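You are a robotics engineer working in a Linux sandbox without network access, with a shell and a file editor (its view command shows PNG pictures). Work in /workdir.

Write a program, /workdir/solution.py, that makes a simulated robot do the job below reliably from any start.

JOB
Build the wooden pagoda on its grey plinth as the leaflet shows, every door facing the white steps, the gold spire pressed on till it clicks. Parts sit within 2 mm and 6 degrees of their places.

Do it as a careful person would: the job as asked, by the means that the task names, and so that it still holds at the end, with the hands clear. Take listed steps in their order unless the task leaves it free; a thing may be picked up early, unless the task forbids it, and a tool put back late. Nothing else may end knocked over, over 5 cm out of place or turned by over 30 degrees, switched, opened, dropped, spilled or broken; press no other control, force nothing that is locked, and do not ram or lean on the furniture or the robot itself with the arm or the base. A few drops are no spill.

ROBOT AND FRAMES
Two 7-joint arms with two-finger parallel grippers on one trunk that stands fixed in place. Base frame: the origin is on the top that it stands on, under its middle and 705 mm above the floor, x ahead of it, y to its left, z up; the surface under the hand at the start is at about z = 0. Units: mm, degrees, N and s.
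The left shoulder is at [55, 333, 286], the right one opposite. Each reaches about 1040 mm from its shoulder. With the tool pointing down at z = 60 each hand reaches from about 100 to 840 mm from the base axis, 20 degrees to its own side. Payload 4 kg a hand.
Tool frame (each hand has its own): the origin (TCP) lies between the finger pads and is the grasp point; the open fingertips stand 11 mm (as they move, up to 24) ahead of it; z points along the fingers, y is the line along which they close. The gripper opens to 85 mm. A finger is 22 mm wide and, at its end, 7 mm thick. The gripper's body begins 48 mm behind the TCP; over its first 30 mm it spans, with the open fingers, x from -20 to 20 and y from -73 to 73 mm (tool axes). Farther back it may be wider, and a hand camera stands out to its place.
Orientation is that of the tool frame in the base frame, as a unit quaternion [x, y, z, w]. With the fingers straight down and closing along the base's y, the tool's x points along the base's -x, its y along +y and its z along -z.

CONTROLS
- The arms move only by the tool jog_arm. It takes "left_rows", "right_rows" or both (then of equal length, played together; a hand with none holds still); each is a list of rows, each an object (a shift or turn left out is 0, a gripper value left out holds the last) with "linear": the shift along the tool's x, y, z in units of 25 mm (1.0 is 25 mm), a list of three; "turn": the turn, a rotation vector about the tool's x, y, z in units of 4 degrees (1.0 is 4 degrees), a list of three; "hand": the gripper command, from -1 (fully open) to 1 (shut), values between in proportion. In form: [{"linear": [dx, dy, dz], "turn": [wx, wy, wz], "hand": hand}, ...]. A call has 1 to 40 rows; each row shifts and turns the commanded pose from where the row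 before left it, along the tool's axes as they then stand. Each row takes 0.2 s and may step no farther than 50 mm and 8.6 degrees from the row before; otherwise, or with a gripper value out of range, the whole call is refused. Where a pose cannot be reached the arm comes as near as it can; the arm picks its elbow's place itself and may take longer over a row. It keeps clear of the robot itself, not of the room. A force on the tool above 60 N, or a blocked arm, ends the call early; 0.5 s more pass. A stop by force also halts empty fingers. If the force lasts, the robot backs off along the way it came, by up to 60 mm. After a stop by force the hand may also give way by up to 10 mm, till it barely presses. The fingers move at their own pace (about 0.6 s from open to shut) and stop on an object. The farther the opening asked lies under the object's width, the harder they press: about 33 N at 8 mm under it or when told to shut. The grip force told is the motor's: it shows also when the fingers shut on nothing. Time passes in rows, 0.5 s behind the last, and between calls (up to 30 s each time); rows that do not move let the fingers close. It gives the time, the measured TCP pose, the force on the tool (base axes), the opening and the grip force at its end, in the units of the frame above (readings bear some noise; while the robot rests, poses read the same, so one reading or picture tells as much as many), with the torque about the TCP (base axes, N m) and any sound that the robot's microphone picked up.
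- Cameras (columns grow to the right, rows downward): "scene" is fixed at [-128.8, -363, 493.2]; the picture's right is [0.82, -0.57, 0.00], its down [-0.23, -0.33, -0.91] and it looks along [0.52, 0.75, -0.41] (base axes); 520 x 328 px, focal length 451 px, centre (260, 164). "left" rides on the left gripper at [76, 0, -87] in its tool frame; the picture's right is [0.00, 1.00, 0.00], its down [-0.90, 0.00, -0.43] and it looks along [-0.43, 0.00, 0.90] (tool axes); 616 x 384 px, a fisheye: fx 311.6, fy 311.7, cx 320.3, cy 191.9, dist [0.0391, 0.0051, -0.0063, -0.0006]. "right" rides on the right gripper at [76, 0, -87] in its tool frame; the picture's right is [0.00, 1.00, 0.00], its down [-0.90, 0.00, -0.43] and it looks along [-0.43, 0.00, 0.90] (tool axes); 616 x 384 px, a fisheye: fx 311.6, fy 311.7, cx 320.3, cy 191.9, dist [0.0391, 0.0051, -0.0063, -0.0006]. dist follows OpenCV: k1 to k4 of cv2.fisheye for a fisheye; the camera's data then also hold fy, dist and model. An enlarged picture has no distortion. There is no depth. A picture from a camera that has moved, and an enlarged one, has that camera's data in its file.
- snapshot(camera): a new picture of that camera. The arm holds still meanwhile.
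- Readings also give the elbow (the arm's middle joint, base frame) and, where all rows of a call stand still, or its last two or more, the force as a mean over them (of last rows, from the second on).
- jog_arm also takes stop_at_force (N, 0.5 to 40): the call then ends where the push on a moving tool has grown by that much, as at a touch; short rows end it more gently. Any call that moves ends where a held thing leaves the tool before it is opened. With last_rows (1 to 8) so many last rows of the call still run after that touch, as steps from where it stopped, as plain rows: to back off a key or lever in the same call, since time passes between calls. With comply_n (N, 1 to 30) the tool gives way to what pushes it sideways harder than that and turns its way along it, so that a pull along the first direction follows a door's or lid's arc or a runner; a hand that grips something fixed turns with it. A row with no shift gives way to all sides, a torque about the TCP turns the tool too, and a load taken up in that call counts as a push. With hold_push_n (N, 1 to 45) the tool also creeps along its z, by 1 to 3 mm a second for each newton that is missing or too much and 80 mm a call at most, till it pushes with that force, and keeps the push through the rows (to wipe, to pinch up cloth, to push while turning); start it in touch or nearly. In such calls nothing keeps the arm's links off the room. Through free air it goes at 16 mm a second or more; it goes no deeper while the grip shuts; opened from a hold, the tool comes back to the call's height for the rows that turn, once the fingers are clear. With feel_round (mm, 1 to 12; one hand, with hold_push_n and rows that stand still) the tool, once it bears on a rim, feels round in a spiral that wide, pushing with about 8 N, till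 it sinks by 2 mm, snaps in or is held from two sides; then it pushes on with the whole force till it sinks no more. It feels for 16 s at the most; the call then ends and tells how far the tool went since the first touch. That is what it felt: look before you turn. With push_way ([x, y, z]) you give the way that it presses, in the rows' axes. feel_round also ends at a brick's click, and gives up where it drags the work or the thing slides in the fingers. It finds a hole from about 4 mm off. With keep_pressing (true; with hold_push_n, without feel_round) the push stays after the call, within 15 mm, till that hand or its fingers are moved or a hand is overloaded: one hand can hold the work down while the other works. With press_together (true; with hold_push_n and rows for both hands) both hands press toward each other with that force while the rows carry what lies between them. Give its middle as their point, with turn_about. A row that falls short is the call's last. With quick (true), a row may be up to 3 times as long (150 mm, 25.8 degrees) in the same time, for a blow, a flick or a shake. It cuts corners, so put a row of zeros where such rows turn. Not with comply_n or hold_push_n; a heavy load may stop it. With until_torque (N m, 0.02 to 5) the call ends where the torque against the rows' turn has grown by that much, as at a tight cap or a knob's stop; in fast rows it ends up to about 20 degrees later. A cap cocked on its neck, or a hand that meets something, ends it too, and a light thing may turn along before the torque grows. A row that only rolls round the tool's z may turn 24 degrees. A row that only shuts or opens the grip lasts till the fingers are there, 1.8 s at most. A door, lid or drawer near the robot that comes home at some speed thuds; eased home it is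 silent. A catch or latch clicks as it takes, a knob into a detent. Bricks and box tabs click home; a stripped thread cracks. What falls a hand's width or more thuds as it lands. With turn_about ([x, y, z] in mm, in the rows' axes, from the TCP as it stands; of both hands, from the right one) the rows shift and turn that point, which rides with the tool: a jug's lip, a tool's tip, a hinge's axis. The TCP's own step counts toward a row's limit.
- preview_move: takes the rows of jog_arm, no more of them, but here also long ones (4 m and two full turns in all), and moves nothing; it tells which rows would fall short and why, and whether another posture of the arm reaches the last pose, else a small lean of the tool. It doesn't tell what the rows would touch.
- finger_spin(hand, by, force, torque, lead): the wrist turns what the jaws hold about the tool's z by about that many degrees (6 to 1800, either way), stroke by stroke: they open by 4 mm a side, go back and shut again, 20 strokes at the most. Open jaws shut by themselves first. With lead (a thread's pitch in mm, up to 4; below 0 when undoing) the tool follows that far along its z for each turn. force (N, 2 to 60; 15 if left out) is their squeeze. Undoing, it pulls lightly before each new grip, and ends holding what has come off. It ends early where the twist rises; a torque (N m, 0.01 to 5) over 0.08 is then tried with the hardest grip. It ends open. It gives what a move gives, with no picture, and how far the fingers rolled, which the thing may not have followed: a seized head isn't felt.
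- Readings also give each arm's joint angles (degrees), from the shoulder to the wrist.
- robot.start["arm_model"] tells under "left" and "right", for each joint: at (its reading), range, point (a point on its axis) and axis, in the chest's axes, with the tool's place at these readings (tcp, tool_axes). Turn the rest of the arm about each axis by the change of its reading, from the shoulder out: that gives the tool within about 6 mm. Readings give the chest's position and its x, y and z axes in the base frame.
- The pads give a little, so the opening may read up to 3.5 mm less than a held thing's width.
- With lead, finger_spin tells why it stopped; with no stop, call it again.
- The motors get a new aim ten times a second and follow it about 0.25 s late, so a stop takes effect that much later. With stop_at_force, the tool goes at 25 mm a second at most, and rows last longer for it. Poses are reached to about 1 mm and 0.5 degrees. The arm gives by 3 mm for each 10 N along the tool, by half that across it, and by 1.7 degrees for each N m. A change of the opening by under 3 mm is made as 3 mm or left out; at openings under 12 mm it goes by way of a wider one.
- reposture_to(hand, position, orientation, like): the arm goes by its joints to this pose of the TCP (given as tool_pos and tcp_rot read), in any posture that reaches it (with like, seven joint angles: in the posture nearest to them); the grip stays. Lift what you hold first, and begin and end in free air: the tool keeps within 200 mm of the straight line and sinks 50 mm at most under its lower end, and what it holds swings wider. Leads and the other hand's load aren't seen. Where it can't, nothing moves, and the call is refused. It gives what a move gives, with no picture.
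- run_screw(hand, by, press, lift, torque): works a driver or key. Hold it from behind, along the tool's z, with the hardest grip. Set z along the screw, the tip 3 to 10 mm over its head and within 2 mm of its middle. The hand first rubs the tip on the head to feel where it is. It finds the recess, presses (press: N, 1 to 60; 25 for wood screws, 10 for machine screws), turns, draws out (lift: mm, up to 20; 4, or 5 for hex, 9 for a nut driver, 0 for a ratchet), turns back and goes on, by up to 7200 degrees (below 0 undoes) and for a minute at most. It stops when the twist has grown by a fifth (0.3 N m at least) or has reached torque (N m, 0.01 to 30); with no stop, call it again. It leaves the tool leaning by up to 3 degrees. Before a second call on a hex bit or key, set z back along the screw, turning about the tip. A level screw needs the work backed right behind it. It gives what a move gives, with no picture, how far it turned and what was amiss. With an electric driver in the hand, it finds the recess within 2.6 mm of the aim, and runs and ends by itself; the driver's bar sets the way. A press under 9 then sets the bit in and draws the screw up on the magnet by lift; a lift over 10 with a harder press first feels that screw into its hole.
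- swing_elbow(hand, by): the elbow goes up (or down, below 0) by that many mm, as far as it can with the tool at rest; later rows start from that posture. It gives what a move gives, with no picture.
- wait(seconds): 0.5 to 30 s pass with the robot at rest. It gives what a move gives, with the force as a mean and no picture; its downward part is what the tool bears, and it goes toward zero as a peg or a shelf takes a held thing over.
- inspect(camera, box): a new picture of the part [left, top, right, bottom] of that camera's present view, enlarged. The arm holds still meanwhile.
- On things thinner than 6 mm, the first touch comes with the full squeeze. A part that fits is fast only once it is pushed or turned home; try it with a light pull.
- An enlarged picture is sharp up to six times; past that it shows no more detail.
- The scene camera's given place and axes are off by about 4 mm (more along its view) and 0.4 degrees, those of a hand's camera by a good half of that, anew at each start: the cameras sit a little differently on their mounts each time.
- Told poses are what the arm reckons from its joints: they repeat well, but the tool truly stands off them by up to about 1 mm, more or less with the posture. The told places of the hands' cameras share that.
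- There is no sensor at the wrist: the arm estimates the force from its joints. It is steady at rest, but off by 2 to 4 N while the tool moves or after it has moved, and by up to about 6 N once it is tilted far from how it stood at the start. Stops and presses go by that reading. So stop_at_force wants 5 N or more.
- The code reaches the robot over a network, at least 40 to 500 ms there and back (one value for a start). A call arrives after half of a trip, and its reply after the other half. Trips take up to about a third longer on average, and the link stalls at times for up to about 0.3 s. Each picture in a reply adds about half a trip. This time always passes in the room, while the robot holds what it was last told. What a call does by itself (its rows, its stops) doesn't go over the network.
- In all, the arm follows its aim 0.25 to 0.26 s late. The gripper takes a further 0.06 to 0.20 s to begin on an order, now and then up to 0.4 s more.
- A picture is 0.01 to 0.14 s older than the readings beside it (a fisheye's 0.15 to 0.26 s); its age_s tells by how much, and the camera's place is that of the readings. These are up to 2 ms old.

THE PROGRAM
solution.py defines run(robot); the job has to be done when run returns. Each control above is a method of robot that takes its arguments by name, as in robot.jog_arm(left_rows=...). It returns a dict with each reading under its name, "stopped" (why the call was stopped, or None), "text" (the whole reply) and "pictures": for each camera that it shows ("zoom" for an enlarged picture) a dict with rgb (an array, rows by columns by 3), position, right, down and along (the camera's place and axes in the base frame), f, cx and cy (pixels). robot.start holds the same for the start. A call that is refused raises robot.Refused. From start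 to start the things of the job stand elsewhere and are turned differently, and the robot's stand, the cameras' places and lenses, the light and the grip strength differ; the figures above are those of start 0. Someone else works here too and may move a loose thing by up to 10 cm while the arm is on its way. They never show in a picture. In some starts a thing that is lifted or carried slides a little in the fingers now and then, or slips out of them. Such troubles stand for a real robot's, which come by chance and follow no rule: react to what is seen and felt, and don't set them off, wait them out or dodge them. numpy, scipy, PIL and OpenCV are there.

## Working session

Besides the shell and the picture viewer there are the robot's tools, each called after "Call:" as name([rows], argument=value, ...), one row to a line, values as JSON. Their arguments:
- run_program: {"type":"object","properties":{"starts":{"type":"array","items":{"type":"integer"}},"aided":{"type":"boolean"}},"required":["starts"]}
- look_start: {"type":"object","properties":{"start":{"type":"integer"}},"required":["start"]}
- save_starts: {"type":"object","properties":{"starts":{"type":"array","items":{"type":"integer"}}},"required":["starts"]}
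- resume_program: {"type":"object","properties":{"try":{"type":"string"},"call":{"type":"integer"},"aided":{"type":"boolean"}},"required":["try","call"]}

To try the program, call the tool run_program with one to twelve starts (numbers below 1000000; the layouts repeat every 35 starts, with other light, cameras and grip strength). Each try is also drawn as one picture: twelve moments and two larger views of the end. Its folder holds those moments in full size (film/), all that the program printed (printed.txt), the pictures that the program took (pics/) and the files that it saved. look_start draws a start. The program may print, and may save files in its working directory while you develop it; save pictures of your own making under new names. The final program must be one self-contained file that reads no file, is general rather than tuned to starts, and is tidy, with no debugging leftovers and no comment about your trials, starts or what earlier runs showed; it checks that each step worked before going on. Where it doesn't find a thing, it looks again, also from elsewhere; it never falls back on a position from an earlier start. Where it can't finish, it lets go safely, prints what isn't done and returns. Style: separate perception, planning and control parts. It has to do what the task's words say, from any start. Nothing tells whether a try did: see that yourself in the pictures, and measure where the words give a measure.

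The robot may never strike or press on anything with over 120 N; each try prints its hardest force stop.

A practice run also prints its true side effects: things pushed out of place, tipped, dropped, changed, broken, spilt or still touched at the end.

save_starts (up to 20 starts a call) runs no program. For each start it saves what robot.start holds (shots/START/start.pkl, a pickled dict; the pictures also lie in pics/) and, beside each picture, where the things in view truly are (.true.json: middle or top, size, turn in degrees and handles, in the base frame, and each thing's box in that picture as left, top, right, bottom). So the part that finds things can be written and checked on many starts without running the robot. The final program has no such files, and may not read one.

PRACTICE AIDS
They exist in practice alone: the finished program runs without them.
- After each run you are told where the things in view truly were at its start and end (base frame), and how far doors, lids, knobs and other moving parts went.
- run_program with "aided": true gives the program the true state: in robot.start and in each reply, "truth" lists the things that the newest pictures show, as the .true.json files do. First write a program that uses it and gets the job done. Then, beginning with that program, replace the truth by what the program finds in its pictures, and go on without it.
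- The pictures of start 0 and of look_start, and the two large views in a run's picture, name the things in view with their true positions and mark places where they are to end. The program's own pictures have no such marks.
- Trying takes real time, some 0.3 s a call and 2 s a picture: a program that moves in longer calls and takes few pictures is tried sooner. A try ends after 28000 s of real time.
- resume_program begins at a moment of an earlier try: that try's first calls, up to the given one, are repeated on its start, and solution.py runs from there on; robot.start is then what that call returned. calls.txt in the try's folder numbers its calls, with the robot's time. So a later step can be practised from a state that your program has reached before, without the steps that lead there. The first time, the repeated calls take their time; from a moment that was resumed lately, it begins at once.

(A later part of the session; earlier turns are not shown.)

View /workdir/runs/002_start1/pics/000_scene.png

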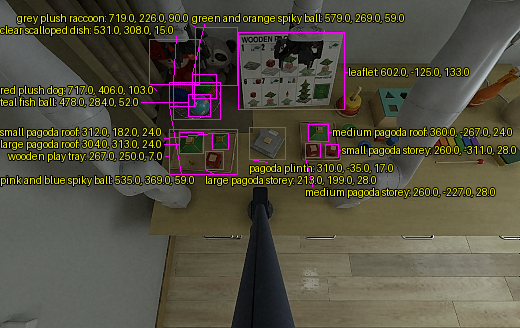

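```bash
cd /workdir; cat > tab.py <<'E'
import pickle, json, glob, numpy as np
for i in range(35):
    s=pickle.load(open(f'shots/{i}/start.pkl','rb'))
    T={}
    for c in ('scene','right','left'):
        try:
            for t in json.load(open(f'shots/{i}/pics/000_{c}.true.json'))['things']:
                T[(t['name'],tuple(t['centre']))]=t
        except FileNotFoundError: pass
    p=s['pictures']['scene']
    print(i,'L',s['left_tool_pos'],s['left_tcp_rot'],'R',s['right_tool_pos'],s['right_tcp_rot'],'cam',p['position'],p['rgb'].shape,p['f'],p.get('model'),'chest',s['chest position'], [k for k in s if 'head' in k], list(s['pictures']))
    print('    ','; '.join(f"{n.replace('pagoda ','')} {int(c[0])},{int(c[1])},{int(c[2])} y{t.get('yaw')}" for (n,c),t in T.items() if any(k in n for k in ('pagoda','tray','leaflet'))))
E
python3 tab.py
```

```text
0 L [206.8, 780.9, 271.2] [-0.001, 1.0, -0.001, 0.0] R [376.1, 1.1, 290.4] [0.0, 1.0, -0.001, 0.0] cam [-128.8 -363.   493.2] (328, 520, 3) 450.6 None chest [-0.1, 0.1, 285.8] [] ['scene', 'right', 'left']
     plinth 318,366,17 y-15.0; large storey 179,549,28 y2.0; large roof 235,683,24 y-72.0; medium storey 182,201,28 y-166.0; medium roof 286,172,24 y-87.0; small storey 191,118,28 y-98.0; small roof 279,560,24 y-70.0; spire 146,639,26 y-78.0; wooden play tray 217,613,7 y-78.0
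1 L [483.4, 248.4, 272.9] [0.0, 1.0, 0.001, 0.0] R [444.4, -117.4, 304.8] [0.0, 1.0, 0.0, 0.0] cam [-103.7   -0.   798.8] (328, 520, 3) 195.2 None chest [0.0, -0.1, 285.7] ['head pan, tilt'] ['scene', 'right', 'left']
     plinth 310,-35,17 y61.0; large storey 213,199,28 y-14.0; large roof 304,313,24 y-88.0; medium storey 260,-227,28 y-172.0; medium roof 360,-267,24 y-93.0; small storey 260,-311,28 y-104.0; small roof 312,182,24 y-86.0; spire 206,295,26 y-94.0; leaflet 602,-125,133 y-87.0; wooden play tray 267,250,7 y-94.0
2 L [62.1, 676.7, 334.8] [0.0, 1.0, 0.0, 0.0] R [451.7, 84.5, 282.7] [0.0, 1.0, 0.0, 0.0] cam [-466.6  996.6  565.6] (328, 520, 3) 450.6 None chest [0.0, -0.1, 285.9] [] ['scene', 'right', 'left']
     plinth 203,488,17 y-162.0; large storey 190,712,28 y-14.0; large roof 280,826,24 y-88.0; medium storey 199,337,28 y-176.0; medium roof 296,290,24 y-97.0; small storey 193,253,28 y-108.0; small roof 289,695,24 y-86.0; spire 182,808,26 y-94.0
3 L [207.4, 781.5, 244.1] [0.0, 1.0, 0.0, 0.0] R [374.8, 35.6, 300.5] [0.0, 1.0, 0.0, 0.0] cam [-983.5 -503.3  774.2] (328, 520, 3) 450.6 None chest [-0.0, -0.0, 285.8] [] ['scene', 'right', 'left']
     plinth 226,309,17 y-66.0; large storey 227,585,28 y-17.0; large roof 324,693,24 y-91.0; medium storey 237,165,28 y-172.0; medium roof 337,125,24 y-93.0; small storey 237,81,28 y-104.0; small roof 325,562,24 y-89.0; spire 226,681,26 y-97.0; wooden play tray 284,633,7 y-97.0; wooden play tray 293,125,7 y-90.0
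4 L [206.1, 781.0, 244.7] [0.0, 1.0, 0.0, 0.0] R [451.4, 86.6, 298.1] [0.001, 1.0, 0.0, -0.001] cam [-603.1 -303.9  528.7] (328, 520, 3) 450.6 None chest [-0.1, -0.1, 285.8] [] ['scene', 'right', 'left']
     plinth 376,478,17 y0.0; large storey 243,655,28 y-10.0; large roof 325,775,24 y-84.0; medium storey 240,271,28 y-156.0; medium roof 347,261,24 y-77.0; small storey 264,190,28 y-88.0; small roof 343,645,24 y-82.0; spire 229,750,26 y-90.0; wooden play tray 293,710,7 y-90.0
5 L [209.2, 781.9, 279.0] [0.001, 1.0, 0.0, 0.0] R [376.2, 6.7, 297.6] [0.0, 1.0, 0.0, 0.0] cam [  50.9  126.8 1007.3] (328, 520, 3) 450.6 None chest [-0.1, -0.1, 285.9] [] ['scene', 'right', 'left']
     plinth 236,397,17 y123.0; large storey 246,588,28 y-8.0; large roof 325,710,24 y-82.0; medium storey 235,221,28 y-168.0; medium roof 338,189,24 y-89.0; small storey 242,137,28 y-100.0; small roof 346,581,24 y-80.0; spire 230,683,26 y-88.0
6 L [474.7, 264.1, 330.9] [0.0, 1.0, 0.001, 0.0] R [430.1, -162.9, 290.1] [0.0, 1.0, 0.0, 0.001] cam [  56.2 -786.7  320.4] (328, 520, 3) 429.6 None chest [-0.1, 0.1, 285.9] [] ['scene', 'right', 'left']
     plinth 323,-86,17 y89.0; large storey 229,195,28 y-15.0; large roof 321,308,24 y-89.0; medium storey 253,-230,28 y-174.0; medium roof 351,-274,24 y-95.0; small storey 249,-314,28 y-106.0; small roof 328,177,24 y-87.0; spire 223,291,26 y-95.0; leaflet 603,-118,133 y-84.0; wooden play tray 307,-272,7 y-92.0
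7 L [425.2, 174.7, 282.1] [0.0, 1.0, 0.0, 0.0] R [430.8, -161.5, 327.9] [0.001, 1.0, 0.0, 0.0] cam [  78.1 -769.8  413.8] (328, 520, 3) 438.5 None chest [0.1, -0.1, 285.9] [] ['scene', 'right', 'left']
     plinth 354,-53,17 y-100.0; large storey 198,206,28 y-29.0; large roof 315,292,24 y-103.0; medium storey 270,-204,28 y-169.0; medium roof 372,-238,24 y-90.0; small storey 275,-288,28 y-101.0; small roof 289,164,24 y-101.0; spire 216,300,26 y-109.0; leaflet 554,-134,133 y-92.0; wooden play tray 263,242,7 y-109.0; wooden play tray 328,-240,7 y-87.0
8 L [420.4, 186.7, 290.7] [0.0, 1.0, 0.0, 0.001] R [444.9, -115.8, 288.4] [0.0, 1.0, 0.0, -0.001] cam [  42.1 -755.8  375.2] (328, 520, 3) 420.9 None chest [-0.1, -0.1, 286.0] [] ['scene', 'right', 'left']
     plinth 328,-70,17 y63.0; large storey 246,188,28 y-12.0; large roof 332,306,24 y-86.0; medium storey 267,-227,28 y-171.0; medium roof 367,-266,24 y-92.0; small storey 268,-311,28 y-103.0; small roof 346,175,24 y-84.0; spire 235,284,26 y-92.0; leaflet 596,-121,133 y-92.0; wooden play tray 298,242,7 y-92.0; wooden play tray 323,-267,7 y-89.0
9 L [416.1, 523.0, 330.2] [0.001, 1.0, 0.0, 0.0] R [374.7, 29.2, 337.6] [0.0, 1.0, 0.0, 0.0] cam [ -19.9 -367.5  484.4] (328, 520, 3) 450.6 None chest [0.0, -0.2, 285.7] [] ['scene', 'right', 'left']
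     plinth 306,367,17 y-180.0; large storey 232,561,28 y-1.0; large roof 294,692,24 y-75.0; medium storey 279,229,28 y-171.0; medium roof 379,191,24 y-92.0; small storey 280,145,28 y-103.0; small roof 332,567,24 y-73.0; spire 203,652,26 y-81.0; leaflet 557,322,133 y-92.0
10 L [366.0, 86.7, 351.2] [0.0, 1.0, 0.0, 0.0] R [457.3, -293.4, 340.3] [0.0, 1.0, 0.0, 0.0] cam [-52.9  20.8 981.8] (328, 520, 3) 375.1 None chest [0.0, -0.1, 286.0] [] ['scene', 'right', 'left']
     plinth 232,-82,17 y107.0; large storey 182,113,28 y-9.0; large roof 261,235,24 y-83.0; medium storey 226,-236,28 y-173.0; medium roof 325,-279,24 y-94.0; small storey 224,-320,28 y-105.0; small roof 282,105,24 y-81.0; spire 166,207,26 y-89.0; leaflet 513,-134,133 y-93.0; wooden play tray 281,-277,7 y-91.0
11 L [515.0, 325.2, 276.9] [0.001, 1.0, 0.0, 0.001] R [446.1, -110.9, 321.4] [0.0, 1.0, 0.0, 0.0] cam [  25.2 -758.7  423. ] (328, 520, 3) 450.6 None chest [-0.0, -0.0, 285.9] [] ['scene', 'right', 'left']
     plinth 239,-34,17 y170.0; large storey 247,173,28 y-6.0; large roof 320,299,24 y-80.0; medium storey 248,-187,28 y-174.0; medium roof 347,-230,24 y-95.0; small storey 245,-271,28 y-106.0; small roof 347,170,24 y-78.0; spire 226,267,26 y-86.0; leaflet 543,-129,133 y-90.0; wooden play tray 292,231,7 y-86.0
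12 L [410.0, 206.7, 314.7] [-0.001, 1.0, -0.001, 0.0] R [421.3, -184.1, 311.7] [0.0, 1.0, 0.0, 0.0] cam [ -765.9 -1219.2  1523. ] (328, 520, 3) 450.6 None chest [0.1, 0.2, 285.9] [] ['scene', 'right', 'left']
     plinth 345,-52,17 y-142.0; large storey 206,191,28 y-12.0; large roof 293,308,24 y-86.0; medium storey 273,-212,28 y-175.0; medium roof 371,-257,24 y-96.0; small storey 269,-296,28 y-107.0; small roof 306,177,24 y-84.0; spire 196,286,26 y-92.0; leaflet 578,-67,133 y-90.0; wooden play tray 327,-255,7 y-93.0; wooden play tray 258,244,7 y-92.0
13 L [491.9, 230.6, 251.7] [0.0, 1.0, -0.001, 0.0] R [432.4, -158.7, 272.8] [0.001, 1.0, 0.0, 0.002] cam [-1529.8 -1841.2   964.4] (328, 520, 3) 450.6 None chest [-0.0, 0.1, 285.7] [] ['scene', 'right', 'left']
     plinth 284,-40,17 y-33.0; large storey 243,155,28 y-10.0; large roof 325,275,24 y-84.0; medium storey 253,-231,28 y-164.0; medium roof 357,-258,24 y-85.0; small storey 264,-315,28 y-96.0; small roof 343,145,24 y-82.0; spire 229,250,26 y-90.0; leaflet 605,-132,133 y-91.0; wooden play tray 314,-264,7 y-82.0; wooden play tray 293,210,7 y-90.0
14 L [168.0, 662.9, 348.1] [0.0, 1.0, 0.0, -0.001] R [375.5, 24.1, 283.1] [0.001, 1.0, 0.0, 0.0] cam [-115.1 -325.6 1093. ] (328, 520, 3) 450.6 None chest [-0.0, -0.1, 285.9] [] ['scene', 'right', 'left']
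     plinth 238,381,17 y-24.0; large storey 228,594,28 y-1.0; large roof 289,726,24 y-75.0; medium storey 231,226,28 y-170.0; medium roof 332,189,24 y-91.0; small storey 234,142,28 y-102.0; small roof 328,601,24 y-73.0; spire 198,686,26 y-81.0
15 L [64.6, 801.4, 302.3] [0.0, 1.0, 0.0, 0.0] R [371.9, 60.2, 311.5] [0.0, 1.0, 0.002, 0.001] cam [ -25.7 -329.5  468.8] (328, 520, 3) 450.6 None chest [0.1, -0.0, 285.8] [] ['scene', 'right', 'left']
     plinth 327,437,17 y31.0; large storey 196,703,28 y-22.0; large roof 300,804,24 y-96.0; medium storey 243,281,28 y-173.0; medium roof 342,238,24 y-94.0; small storey 241,197,28 y-105.0; small roof 292,673,24 y-94.0; spire 201,799,26 y-102.0
16 L [206.9, 781.4, 291.4] [0.0, 1.0, 0.0, 0.0] R [452.0, 86.1, 296.3] [0.0, 1.0, 0.001, 0.001] cam [  16.  -355.8  453.9] (328, 520, 3) 450.6 None chest [0.0, -0.2, 285.8] [] ['scene', 'right', 'left']
     plinth 236,410,17 y151.0; large storey 238,602,28 y3.0; large roof 291,737,24 y-71.0; medium storey 281,247,28 y-171.0; medium roof 382,210,24 y-92.0; small storey 284,163,28 y-103.0; small roof 338,615,24 y-69.0; spire 203,692,26 y-77.0; wooden play tray 275,667,7 y-77.0; wooden play tray 338,209,7 y-89.0
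17 L [462.2, 285.2, 315.3] [0.001, 1.0, 0.0, 0.001] R [438.5, -137.5, 329.6] [0.0, 1.0, 0.0, 0.0] cam [ -320.7 -1083.8  1221.4] (328, 520, 3) 450.6 None chest [0.0, -0.1, 285.8] [] ['scene', 'right', 'left']
     plinth 231,-75,17 y-122.0; large storey 235,190,28 y-2.0; large roof 299,321,24 y-76.0; medium storey 266,-234,28 y-173.0; medium roof 366,-276,24 y-94.0; small storey 265,-318,28 y-105.0; small roof 336,195,24 y-74.0; spire 208,282,26 y-82.0; leaflet 573,-127,133 y-95.0; wooden play tray 277,252,7 y-82.0
18 L [64.8, 801.3, 283.8] [-0.001, 1.0, -0.001, 0.0] R [375.4, 31.0, 323.0] [0.0, 1.0, 0.0, 0.001] cam [-434.2  -99.4  503.9] (328, 520, 3) 412.2 None chest [-0.0, -0.1, 285.8] [] ['scene', 'right', 'left']
     plinth 274,445,17 y-114.0; large storey 191,655,28 y-3.0; large roof 258,784,24 y-77.0; medium storey 181,288,28 y-168.0; medium roof 283,255,24 y-89.0; small storey 187,204,28 y-100.0; small roof 292,657,24 y-75.0; spire 166,748,26 y-83.0
19 L [480.2, 254.0, 254.9] [0.0, 1.0, 0.0, 0.0] R [509.3, -189.2, 252.0] [0.0, 1.0, 0.0, 0.0] cam [  34.8 -119.4  994.7] (328, 520, 3) 360.3 None chest [-0.0, -0.1, 285.9] [] ['scene', 'right', 'left']
     plinth 250,-57,17 y135.0; large storey 227,204,28 y-18.0; large roof 325,311,24 y-92.0; medium storey 244,-234,28 y-168.0; medium roof 346,-267,24 y-89.0; small storey 249,-317,28 y-100.0; small roof 325,180,24 y-90.0; spire 226,300,26 y-98.0; leaflet 583,-111,133 y-86.0
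20 L [206.6, 781.4, 294.8] [0.0, 1.0, 0.0, 0.0] R [371.9, 54.5, 253.6] [0.0, 1.0, 0.0, 0.0] cam [-102.4 -288.3  434.7] (328, 520, 3) 450.6 None chest [0.1, -0.1, 285.8] [] ['scene', 'right', 'left']
     plinth 322,366,17 y-92.0; large storey 245,643,28 y-12.0; large roof 330,761,24 y-86.0; medium storey 242,224,28 y-171.0; medium roof 342,185,24 y-92.0; small storey 243,140,28 y-103.0; small roof 345,631,24 y-84.0; spire 234,739,26 y-92.0
21 L [209.5, 781.0, 266.6] [0.002, 1.0, -0.001, -0.001] R [376.1, 2.0, 341.2] [0.0, 1.0, 0.001, 0.0] cam [-206.4 -703.3  603. ] (328, 520, 3) 450.6 None chest [-0.1, 0.0, 285.8] [] ['scene', 'right', 'left']
     plinth 238,427,17 y60.0; large storey 240,662,28 y-4.0; large roof 309,790,24 y-78.0; medium storey 234,265,28 y-169.0; medium roof 336,230,24 y-90.0; small storey 238,181,28 y-101.0; small roof 341,663,24 y-76.0; spire 216,755,26 y-84.0; wooden play tray 284,722,7 y-84.0
22 L [485.2, 572.6, 256.5] [0.001, 1.0, 0.0, -0.001] R [451.1, 87.3, 280.2] [0.0, 1.0, 0.0, 0.0] cam [ -877.4 -1255.4   772. ] (328, 520, 3) 450.6 None chest [0.1, -0.2, 285.7] [] ['scene', 'right', 'left']
     plinth 295,491,17 y-137.0; large storey 191,683,28 y-5.0; large roof 263,810,24 y-79.0; medium storey 192,335,28 y-174.0; medium roof 290,291,24 y-95.0; small storey 188,251,28 y-106.0; small roof 292,682,24 y-77.0; spire 169,777,26 y-85.0; leaflet 537,426,133 y-89.0
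23 L [480.4, 254.1, 284.4] [0.0, 1.0, 0.0, 0.0] R [436.7, -145.5, 305.4] [0.001, 1.0, 0.0, 0.002] cam [ 179.6 -780.3  425.9] (328, 520, 3) 406.2 None chest [-0.1, 0.0, 285.6] [] ['scene', 'right', 'left']
     plinth 301,-68,17 y-50.0; large storey 233,163,28 y-12.0; large roof 320,279,24 y-86.0; medium storey 251,-232,28 y-171.0; medium roof 352,-271,24 y-92.0; small storey 252,-316,28 y-103.0; small roof 332,148,24 y-84.0; spire 223,258,26 y-92.0; leaflet 589,-90,133 y-89.0; wooden play tray 285,215,7 y-92.0
24 L [352.3, 548.1, 354.5] [-0.002, 1.0, 0.0, 0.0] R [375.9, 14.0, 353.1] [-0.001, 1.0, 0.0, -0.001] cam [ -97.   374.8 1311.2] (328, 520, 3) 450.6 None chest [0.0, -0.1, 285.7] [] ['scene', 'right', 'left']
     plinth 265,252,17 y-24.0; large storey 190,496,28 y-27.0; large roof 304,586,24 y-101.0; medium storey 233,68,28 y-158.0; medium roof 340,53,24 y-79.0; small storey 253,-14,28 y-90.0; small roof 282,457,24 y-99.0; spire 205,591,26 y-107.0; wooden play tray 297,42,7 y-76.0; wooden play tray 254,533,7 y-107.0
25 L [482.1, 249.3, 303.1] [0.0, 1.0, 0.0, -0.001] R [435.6, -145.1, 278.1] [0.001, 1.0, 0.0, 0.0] cam [-1109.4 -1308.5   967.1] (328, 520, 3) 450.6 None chest [-0.0, 0.3, 285.9] [] ['scene', 'right', 'left']
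     plinth 342,-36,17 y136.0; large storey 246,148,28 y-9.0; large roof 326,269,24 y-83.0; medium storey 265,-200,28 y-176.0; medium roof 362,-247,24 y-97.0; small storey 260,-284,28 y-108.0; small roof 346,139,24 y-81.0; spire 231,243,26 y-89.0; leaflet 596,-119,133 y-91.0; wooden play tray 318,-244,7 y-94.0
26 L [500.5, 212.0, 245.5] [0.001, 1.0, 0.0, 0.001] R [422.4, -181.5, 329.2] [0.002, 1.0, 0.002, 0.0] cam [  47.8 -771.3  367.6] (328, 520, 3) 434.2 None chest [-0.0, 0.0, 285.9] [] ['scene', 'right', 'left']
     plinth 334,-63,17 y148.0; large storey 196,204,28 y-23.0; large roof 303,302,24 y-97.0; medium storey 257,-212,28 y-173.0; medium roof 356,-253,24 y-94.0; small storey 256,-296,28 y-105.0; small roof 291,172,24 y-95.0; spire 204,300,26 y-103.0; leaflet 582,-120,133 y-88.0; wooden play tray 257,246,7 y-103.0
27 L [492.4, 309.0, 244.4] [0.0, 1.0, -0.001, 0.001] R [430.2, -162.7, 285.4] [0.001, 1.0, -0.001, 0.0] cam [ -738.4 -1087.7   724.9] (328, 520, 3) 450.6 None chest [0.0, -0.2, 285.7] [] ['scene', 'right', 'left']
     plinth 278,-56,17 y147.0; large storey 242,189,28 y-2.0; large roof 306,319,24 y-76.0; medium storey 245,-229,28 y-163.0; medium roof 350,-254,24 y-84.0; small storey 257,-312,28 y-95.0; small roof 343,193,24 y-74.0; spire 215,281,26 y-82.0; leaflet 590,-84,133 y-89.0; wooden play tray 306,-260,7 y-81.0
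28 L [168.4, 662.7, 347.2] [0.0, 1.0, 0.0, 0.0] R [376.0, 4.6, 332.4] [-0.001, 1.0, 0.0, 0.0] cam [ -91.8 -362.7  537.8] (328, 520, 3) 450.6 None chest [-0.0, 0.1, 286.0] [] ['scene', 'right', 'left']
     plinth 261,364,17 y111.0; large storey 238,598,28 y-3.0; large roof 306,727,24 y-77.0; medium storey 252,219,28 y-174.0; medium roof 351,176,24 y-95.0; small storey 250,135,28 y-106.0; small roof 338,600,24 y-75.0; spire 213,691,26 y-83.0
29 L [171.2, 662.2, 313.5] [0.0, 1.0, 0.0, 0.0] R [373.4, 46.3, 347.4] [0.001, 1.0, 0.001, 0.0] cam [-790.  -837.7  576.9] (328, 520, 3) 450.6 None chest [0.1, -0.2, 285.6] [] ['scene', 'right', 'left']
     plinth 215,335,17 y170.0; large storey 189,557,28 y-3.0; large roof 256,686,24 y-77.0; medium storey 187,165,28 y-172.0; medium roof 287,125,24 y-93.0; small storey 187,81,28 y-104.0; small roof 289,559,24 y-75.0; spire 164,650,26 y-83.0; wooden play tray 232,617,7 y-83.0
30 L [64.9, 802.0, 255.3] [-0.001, 1.0, 0.001, 0.0] R [373.7, 42.0, 270.1] [0.0, 1.0, 0.0, 0.0] cam [-384.9 1119.1  404.8] (328, 520, 3) 450.6 None chest [-0.0, 0.1, 285.9] [] ['scene', 'right', 'left']
     plinth 226,483,17 y-1.0; large storey 182,702,28 y-7.0; large roof 257,826,24 y-81.0; medium storey 183,328,28 y-168.0; medium roof 285,296,24 y-89.0; small storey 189,245,28 y-100.0; small roof 282,697,24 y-79.0; spire 163,796,26 y-87.0
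31 L [429.7, 163.1, 328.3] [0.001, 1.0, 0.0, 0.0] R [487.3, -239.5, 276.8] [0.0, 1.0, 0.0, 0.0] cam [ 38.5   8.2 983.1] (328, 520, 3) 353.1 None chest [-0.0, 0.0, 285.9] [] ['scene', 'right', 'left']
     plinth 203,-93,17 y120.0; large storey 183,121,28 y-12.0; large roof 269,238,24 y-86.0; medium storey 175,-260,28 y-165.0; medium roof 279,-288,24 y-86.0; small storey 185,-343,28 y-97.0; small roof 282,108,24 y-84.0; spire 172,217,26 y-92.0; leaflet 524,-155,133 y-91.0
32 L [435.8, 147.1, 326.9] [0.0, 1.0, 0.0, 0.0] R [414.8, -198.7, 332.6] [0.0, 1.0, 0.0, 0.0] cam [ 102.1 -760.   475.3] (328, 520, 3) 420.6 None chest [0.2, 0.1, 285.8] [] ['scene', 'right', 'left']
     plinth 302,-61,17 y-42.0; large storey 237,148,28 y-15.0; large roof 329,260,24 y-89.0; medium storey 262,-219,28 y-169.0; medium roof 364,-253,24 y-90.0; small storey 266,-303,28 y-101.0; small roof 336,129,24 y-87.0; spire 231,243,26 y-95.0; leaflet 577,-124,133 y-88.0; wooden play tray 320,-256,7 y-87.0; wooden play tray 292,198,7 y-95.0
33 L [70.9, 805.4, 292.9] [0.001, 1.0, 0.0, 0.0] R [376.4, 0.4, 331.7] [0.0, 1.0, 0.0, 0.0] cam [  43.7  206.3 1037.1] (328, 520, 3) 415.4 None chest [-0.2, -0.1, 285.8] [] ['scene', 'right', 'left']
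     plinth 354,460,17 y-172.0; large storey 217,691,28 y-19.0; large roof 317,796,24 y-93.0; medium storey 240,295,28 y-177.0; medium roof 336,247,24 y-98.0; small storey 233,211,28 y-109.0; small roof 314,665,24 y-91.0; spire 218,787,26 y-99.0
34 L [67.0, 804.6, 301.1] [0.0, 1.0, 0.0, 0.0] R [374.1, 38.4, 253.0] [0.0, 1.0, 0.0, 0.0] cam [-442.1  920.4  492.3] (328, 520, 3) 450.6 None chest [-0.1, 0.3, 285.7] [] ['scene', 'right', 'left']
     plinth 282,473,17 y155.0; large storey 235,694,28 y-6.0; large roof 309,818,24 y-80.0; medium storey 247,314,28 y-171.0; medium roof 348,276,24 y-92.0; small storey 249,230,28 y-103.0; small roof 335,690,24 y-78.0; spire 215,788,26 y-86.0
```

```bash
cd /workdir; mkdir -p v; cat > mont.py <<'E'
import pickle, sys, numpy as np, cv2
def mont(ids, cam, name, cols=3):
    ims=[]
    for i in ids:
        s=pickle.load(open(f'shots/{i}/start.pkl','rb'))
        im=s['pictures'][cam]['rgb'][:,:,::-1].copy()
        cv2.putText(im,str(i),(5,20),0,0.7,(0,255,255),2)
        ims.append(im)
    rows=[np.hstack(ims[k:k+cols]) for k in range(0,len(ims),cols)]
    cv2.imwrite(name,np.vstack(rows))
mont([0,1,2,3,4,5,6,7,8,9,10,11],'scene','v/sc1.png')
mont([1,6,7,8,9,10,11,12,13],'right','v/r1.png')
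mont([1,2,3,9,14,22,24,31,33],'left','v/l1.png')
E
python3 mont.py
```

```text
(no output)
```

View /workdir/v/sc1.png

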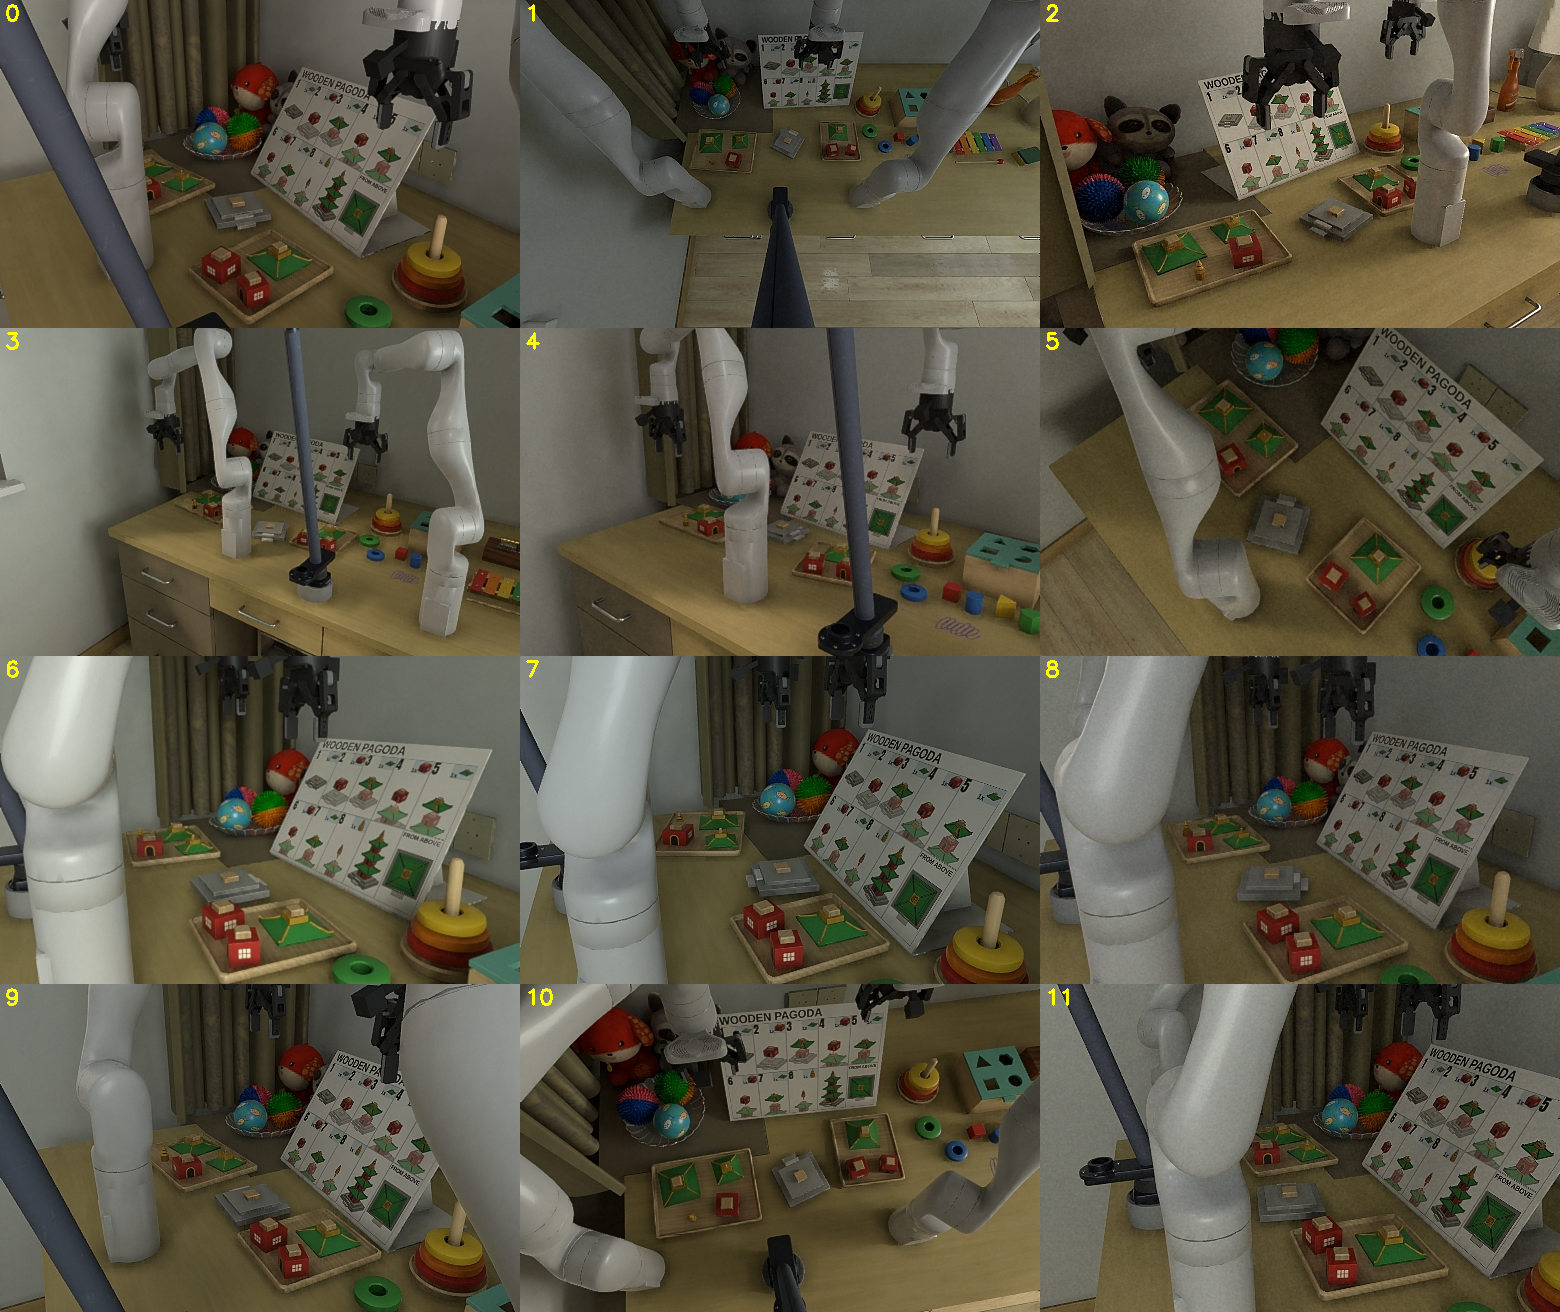

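View /workdir/v/r1.png

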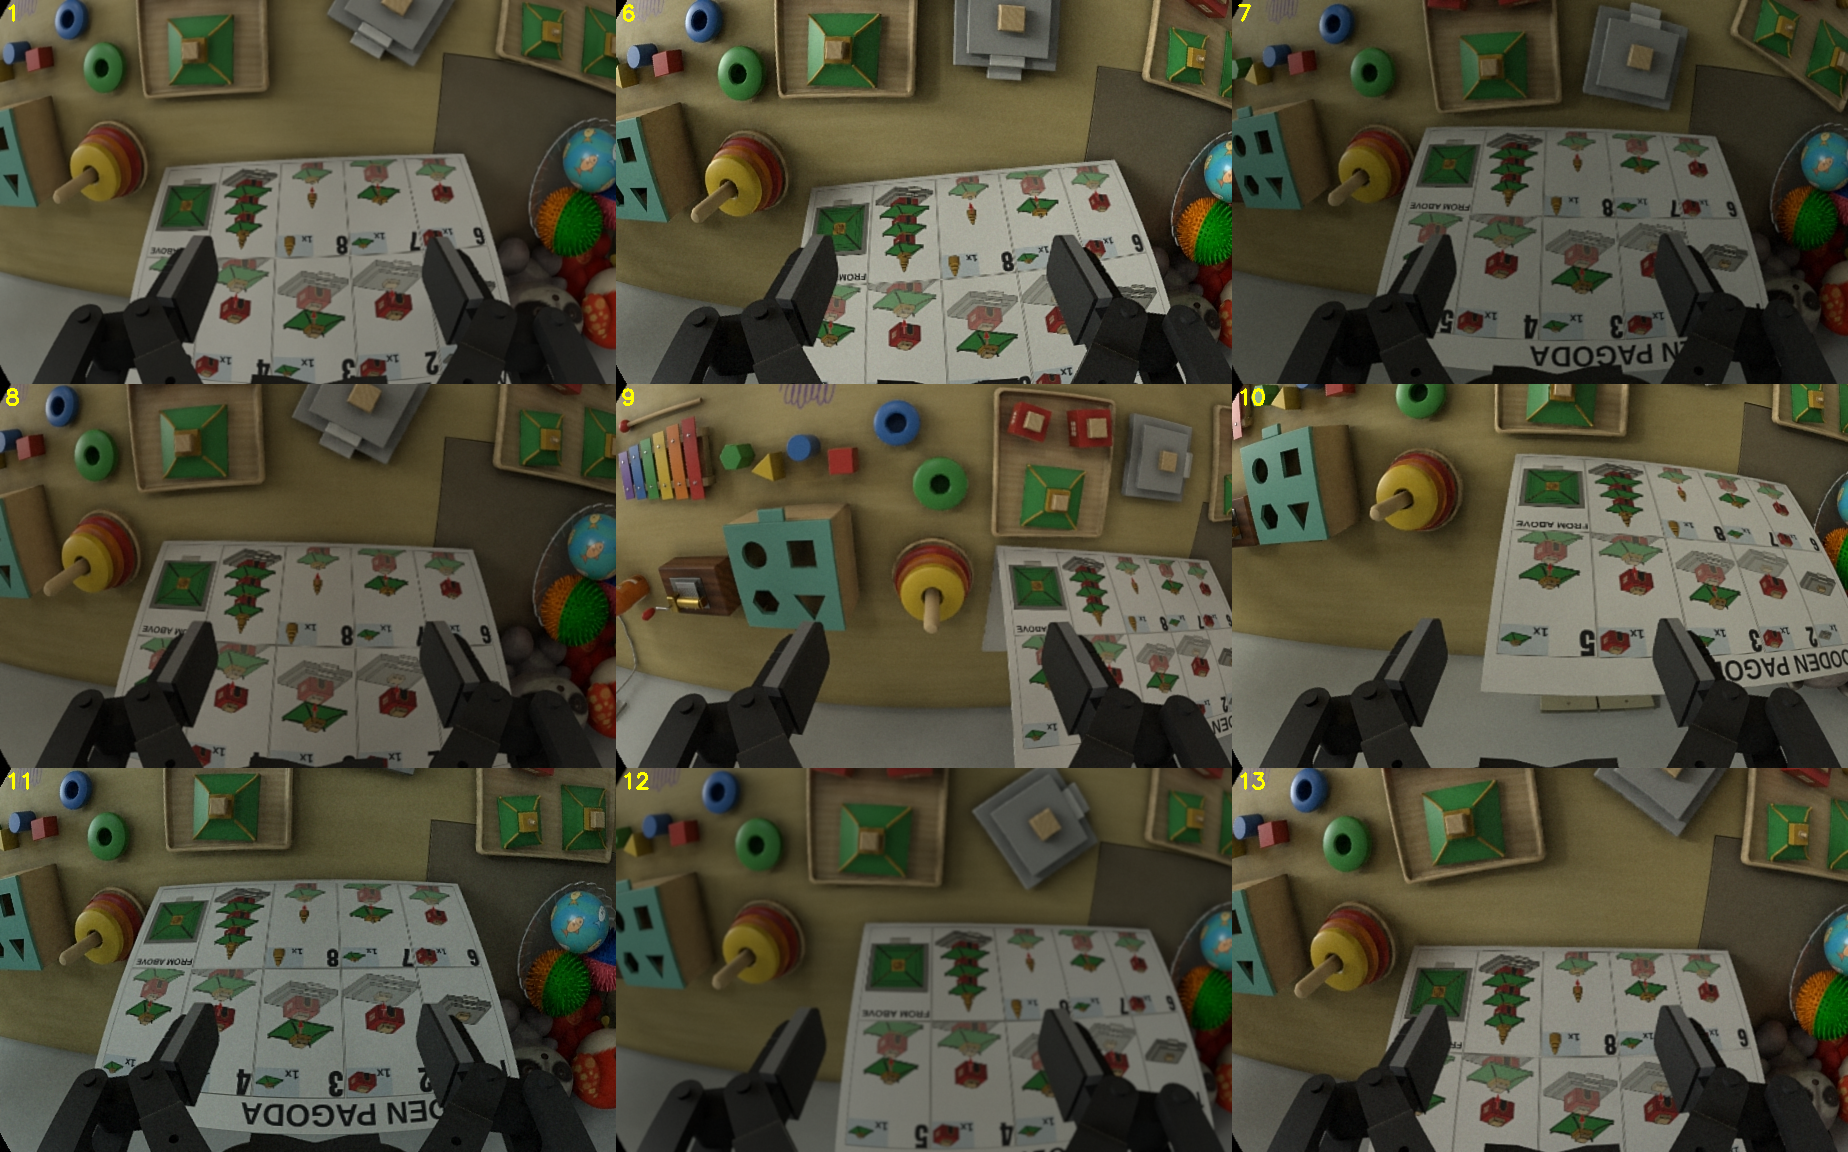

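View /workdir/v/l1.png

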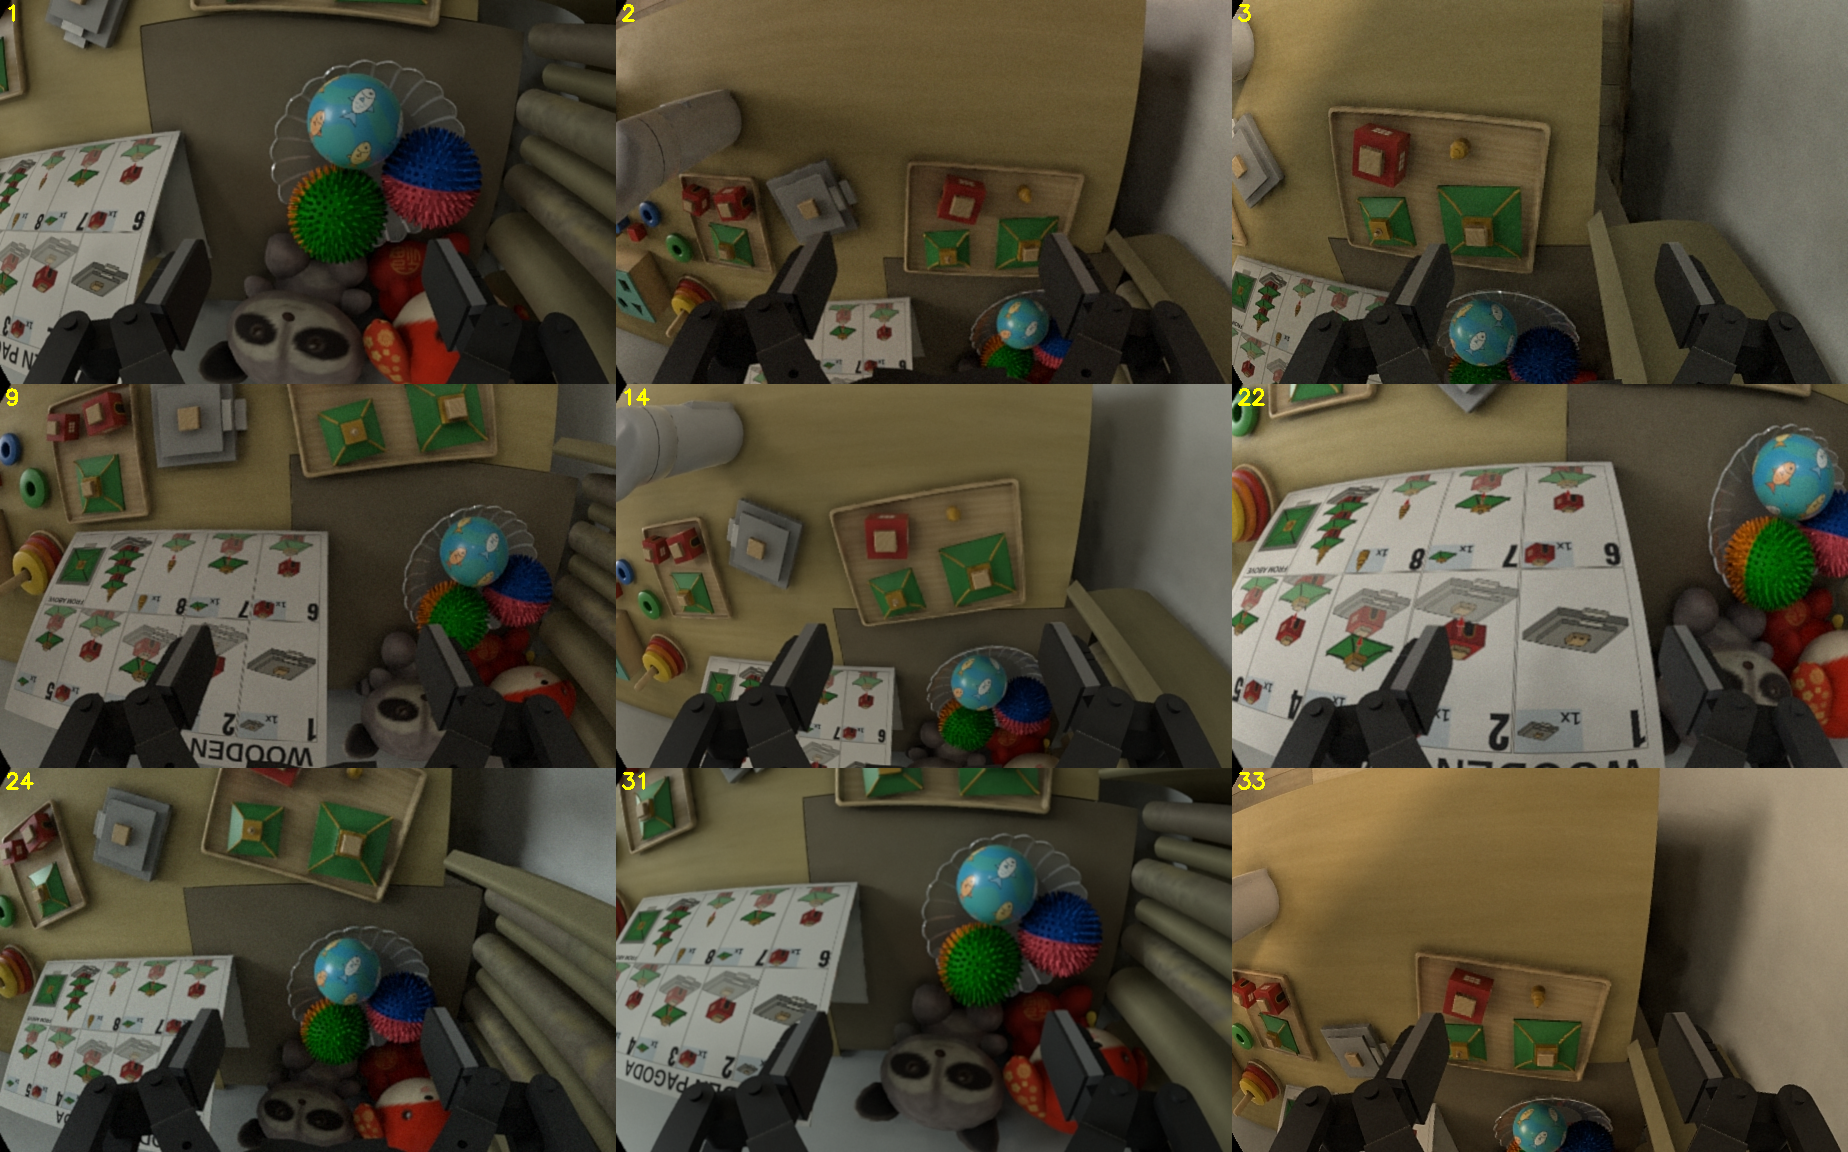

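```bash
cd /workdir; cat > lib0.py <<'E'
import numpy as np, pickle
from scipy.spatial.transform import Rotation as Rot
DOWN = np.diag([-1.0, 1.0, -1.0])
def Rz(d): return Rot.from_euler('z', d, degrees=True).as_matrix()
def down(yaw, pitch=0.0):
    return Rz(yaw) @ DOWN @ Rot.from_euler('y', pitch, degrees=True).as_matrix()
class Arm:
    def __init__(s, robot, side, st):
        s.r=robot; s.side=side; s.st=st
    @property
    def p(s): return np.array(s.st[0][s.side+'_tool_pos'],float)
    @property
    def R(s): return Rot.from_quat(s.st[0][s.side+'_tcp_rot']).as_matrix()
    def rows(s,p,R,step=40,ang=8,hand=None):
        p0,R0=s.p,s.R
        rv=Rot.from_matrix(R0.T@R).as_rotvec()
        n=int(max(1,np.ceil(np.linalg.norm(p-p0)/step),np.ceil(np.degrees(np.linalg.norm(rv))/ang)))
        out=[]
        for k in range(n):
            Rk=R0@Rot.from_rotvec(rv*k/n).as_matrix()
            row={'linear':list(map(float,Rk.T@(p-p0)/n/25)),'turn':list(map(float,np.degrees(rv)/n/4))}
            if hand is not None: row['hand']=hand
            out.append(row)
        return out
    def go(s,p,R,step=40,ang=8,hand=None,**kw):
        rows=s.rows(np.array(p,float),R,step,ang,hand)
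        for k in range(0,len(rows),40):
            r=s.r.jog_arm(**{s.side+'_rows':rows[k:k+40]},**kw)
            s.st[0]=r
        print('go',np.round(p,1),'->',s.p, r['stopped'], r[s.side+'_joint angles'], r['clock'])
        return r
    def grip(s,h):
        r=s.r.jog_arm(**{s.side+'_rows':[{'hand':h}]}); s.st[0]=r
        print('grip',h,r[s.side+'_gripper_width'],r[s.side+'_gripper_force'],r['clock'])
        return r
def truth(r):
    return {t['name']:t for t in r.get('truth',[])}
E
cat lib0.py > solution.py; cat >> solution.py <<'E'
def run(robot):
    st=[robot.start]
    L=Arm(robot,'left',st); R=Arm(robot,'right',st)
    print(robot.start.keys())
    log=[]
    r=R.go([400,-125,300],down(0,-30))
    print(r['text']); print(r.keys(), r['pictures'].keys())
    r=R.go([400,-125,300],down(0,20))
    r=robot.snapshot(camera='right'); print(r['text']); print(r.keys(), r['pictures'].keys())
    for box in ([100,0,540,384],[200,40,440,200],[200,160,440,320]):
        r=robot.inspect(camera='right',box=box); print(r['text']); print({k:(v.shape if k=='rgb' else v) for k,v in r['pictures']['zoom'].items()})
    R.go([400,-250,300],down(0))
    for name,p in (('large storey',[213,199]),('large roof',[304,313]),('small roof',[312,182]),('spire',[206,295]),('plinth',[310,-35])):
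        for yaw,pitch in ((0,0),(-90,0)):
            r=L.go([p[0],p[1],110],down(yaw,pitch))
            r=robot.inspect(camera='left',box=[220,100,420,280])
    L.go([300,250,250],down(0))
E
```

```text
(no output)
```

Call:
run_program(starts=[1], aided=true)

```text
start 1: the program ran to its end; ended at 36 s after 28 calls; force stops 0; side effects: none; picture: runs/004_start1/film.png
truly, at the start (base frame, mm): pagoda plinth middle [310.0, -35.0, 17.0], turned 61.0 degrees; large pagoda storey middle [213.0, 199.0, 28.0], turned -14.0 degrees; large pagoda roof middle [304.0, 313.0, 24.0], turned -88.0 degrees; medium pagoda storey middle [260.0, -227.0, 28.0], turned -172.0 degrees; medium pagoda roof middle [360.0, -267.0, 24.0], turned -93.0 degrees; small pagoda storey middle [260.0, -311.0, 28.0], turned -104.0 degrees; small pagoda roof middle [312.0, 182.0, 24.0], turned -86.0 degrees; pagoda spire middle [206.0, 295.0, 26.0], turned -94.0 degrees; teal fish ball middle [478.0, 284.0, 52.0], turned -90.0 degrees; green and orange spiky ball middle [579.0, 269.0, 59.0], turned 11.0 degrees; pink and blue spiky ball middle [535.0, 369.0, 59.0], turned 13.0 degrees; leaflet middle [602.0, -125.0, 133.0], turned -87.0 degrees; clear scalloped dish middle [531.0, 308.0, 15.0], turned -90.0 degrees; grey plush raccoon middle [719.0, 226.0, 90.0]; red plush dog middle [717.0, 406.0, 103.0]; wooden play tray middle [267.0, 250.0, 7.0], turned -94.0 degrees
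truly, at the end (base frame, mm): pagoda plinth middle [310.0, -35.0, 17.0], turned 61.0 degrees; large pagoda storey middle [213.0, 199.0, 28.0], turned -14.0 degrees; large pagoda roof middle [304.0, 313.0, 24.0], turned -88.0 degrees; medium pagoda storey middle [260.0, -227.0, 28.0], turned -172.0 degrees; medium pagoda roof middle [360.0, -267.0, 24.0], turned -93.0 degrees; small pagoda storey middle [260.0, -311.0, 28.0], turned -104.0 degrees; small pagoda roof middle [312.0, 182.0, 24.0], turned -86.0 degrees; pagoda spire middle [206.0, 295.0, 26.0], turned -94.0 degrees; wooden play tray middle [267.0, 250.0, 7.0], turned -94.0 degrees; teal fish ball middle [478.0, 284.0, 52.0], turned -90.0 degrees; wooden play tray middle [316.0, -267.0, 7.0], turned -90.0 degrees; yellow stacking ring middle [500.0, -425.0, 61.0], turned -90.0 degrees; leaflet middle [602.0, -125.0, 133.0], turned -87.0 degrees; orange stacking ring middle [500.0, -425.0, 43.0], turned -90.0 degrees; pink and blue spiky ball middle [535.0, 369.0, 59.0], turned 13.0 degrees; green stacking ring middle [365.0, -415.0, 9.0], turned -90.0 degrees
truly, parts that move: top grey drawer slides from 0 (shut) to 296 (open) mm: 0 at the start, 0 to 0 on the way, 0 at the end
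e tool's z of", 'chest position', 'chest axes', 'head pan, tilt', 'truth', 'pictures']) dict_keys([])
go [ 400 -125  300] -> [ 400.  -124.7  300.6] None [4.7, 30.0, -33.5, 76.2, 4.1, 94.6, 142.9] 3.5
taken
dict_keys(['stopped', 'text', 'taken', 'truth', 'pictures']) dict_keys(['right'])
1.02 times; it has an f, cx and cy of its own
{'position': array([ 359.3, -124.9,  407.7]), 'right': array([-3.1e-03,  1.0e+00, -2.0e-04]), 'down': array([0.9958, 0.0031, 0.0912]), 'along': array([ 9.120e-02,  1.000e-04, -9.958e-01]), 'f': 319.0, 'cx': 308.4, 'cy': 307.7, 'age_s': 0.19, 'rgb': (616, 616, 3)}
2.27 times; it has an f, cx and cy of its own
{'position': array([ 359.2, -124.9,  407.6]), 'right': array([-3.e-03,  1.e+00, -5.e-04]), 'down': array([0.9958, 0.0031, 0.0912]), 'along': array([ 9.120e-02, -3.000e-04, -9.958e-01]), 'f': 707.8, 'cx': 308.8, 'cy': 493.1, 'age_s': 0.179, 'rgb': (616, 616, 3)}
2.33 times; it has an f, cx and cy of its own
{'position': array([ 359.2, -124.9,  407.6]), 'right': array([-3.e-03,  1.e+00, -8.e-04]), 'down': array([0.9958, 0.0031, 0.0912]), 'along': array([ 9.120e-02, -5.000e-04, -9.958e-01]), 'f': 724.5, 'cx': 308.7, 'cy': 182.2, 'age_s': 0.179, 'rgb': (616, 616, 3)}
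go [ 400 -250  300] -> [ 400.1 -249.1  299.1] None [-14.5, 8.8, -32.2, 100.0, 5.1, 72.5, 161.0] 6.0
go [213 199 110] -> [212.5 199.3 110.3] None [-1.8, 14.1, -49.1, 144.1, 23.0, 28.5, 113.1] 8.3
go [213 199 110] -> [213.1 198.1 110.4] None [-19.8, 35.9, -85.4, 143.7, 53.1, 46.8, 163.3] 11.4
go [304 313 110] -> [304.5 314.2 110. ] None [-47.3, 28.2, -66.6, 136.9, 42.8, 39.5, 127.9] 14.4
go [304 313 110] -> [307.8 317.6 115.8] stopped in row 10 (left hand): the arm was blocked (upper arm on something outside); the commanded pose is now the measured one [-51.6, 39.6, -83.3, 137.0, 55.9, 53.5, 169.9] 17.8
go [312 182 110] -> [311.8 182.5 110.1] None [-14.3, 30.8, -60.2, 129.4, 41.7, 42.2, 104.5] 20.2
go [312 182 110] -> [312.1 182.1 110.2] None [-22.6, 51.6, -85.8, 129.2, 60.4, 63.8, 171.7] 23.3
go [206 295 110] -> [237.9 261.8 110.3] None [-40.4, 35.5, -86.8, 145.1, 52.5, 46.7, 118.6] 25.7
go [206 295 110] -> [236.9 263.4 111.4] None [-41.0, 35.2, -86.9, 145.0, 51.8, 46.7, 124.1] 26.6
go [310 -35 110] -> [310.9 -34.  110.4] None [21.0, 45.6, -56.2, 102.0, 44.4, 58.0, 85.0] 29.6
go [310 -35 110] -> [309.3 -35.  110.4] None [14.7, 57.2, -75.0, 102.5, 59.5, 70.4, 162.6] 32.7
go [300 250 250] -> [299.8 248.8 249.7] None [-60.2, 28.1, -105.7, 119.9, 28.9, 70.6, 122.5] 36.5
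```

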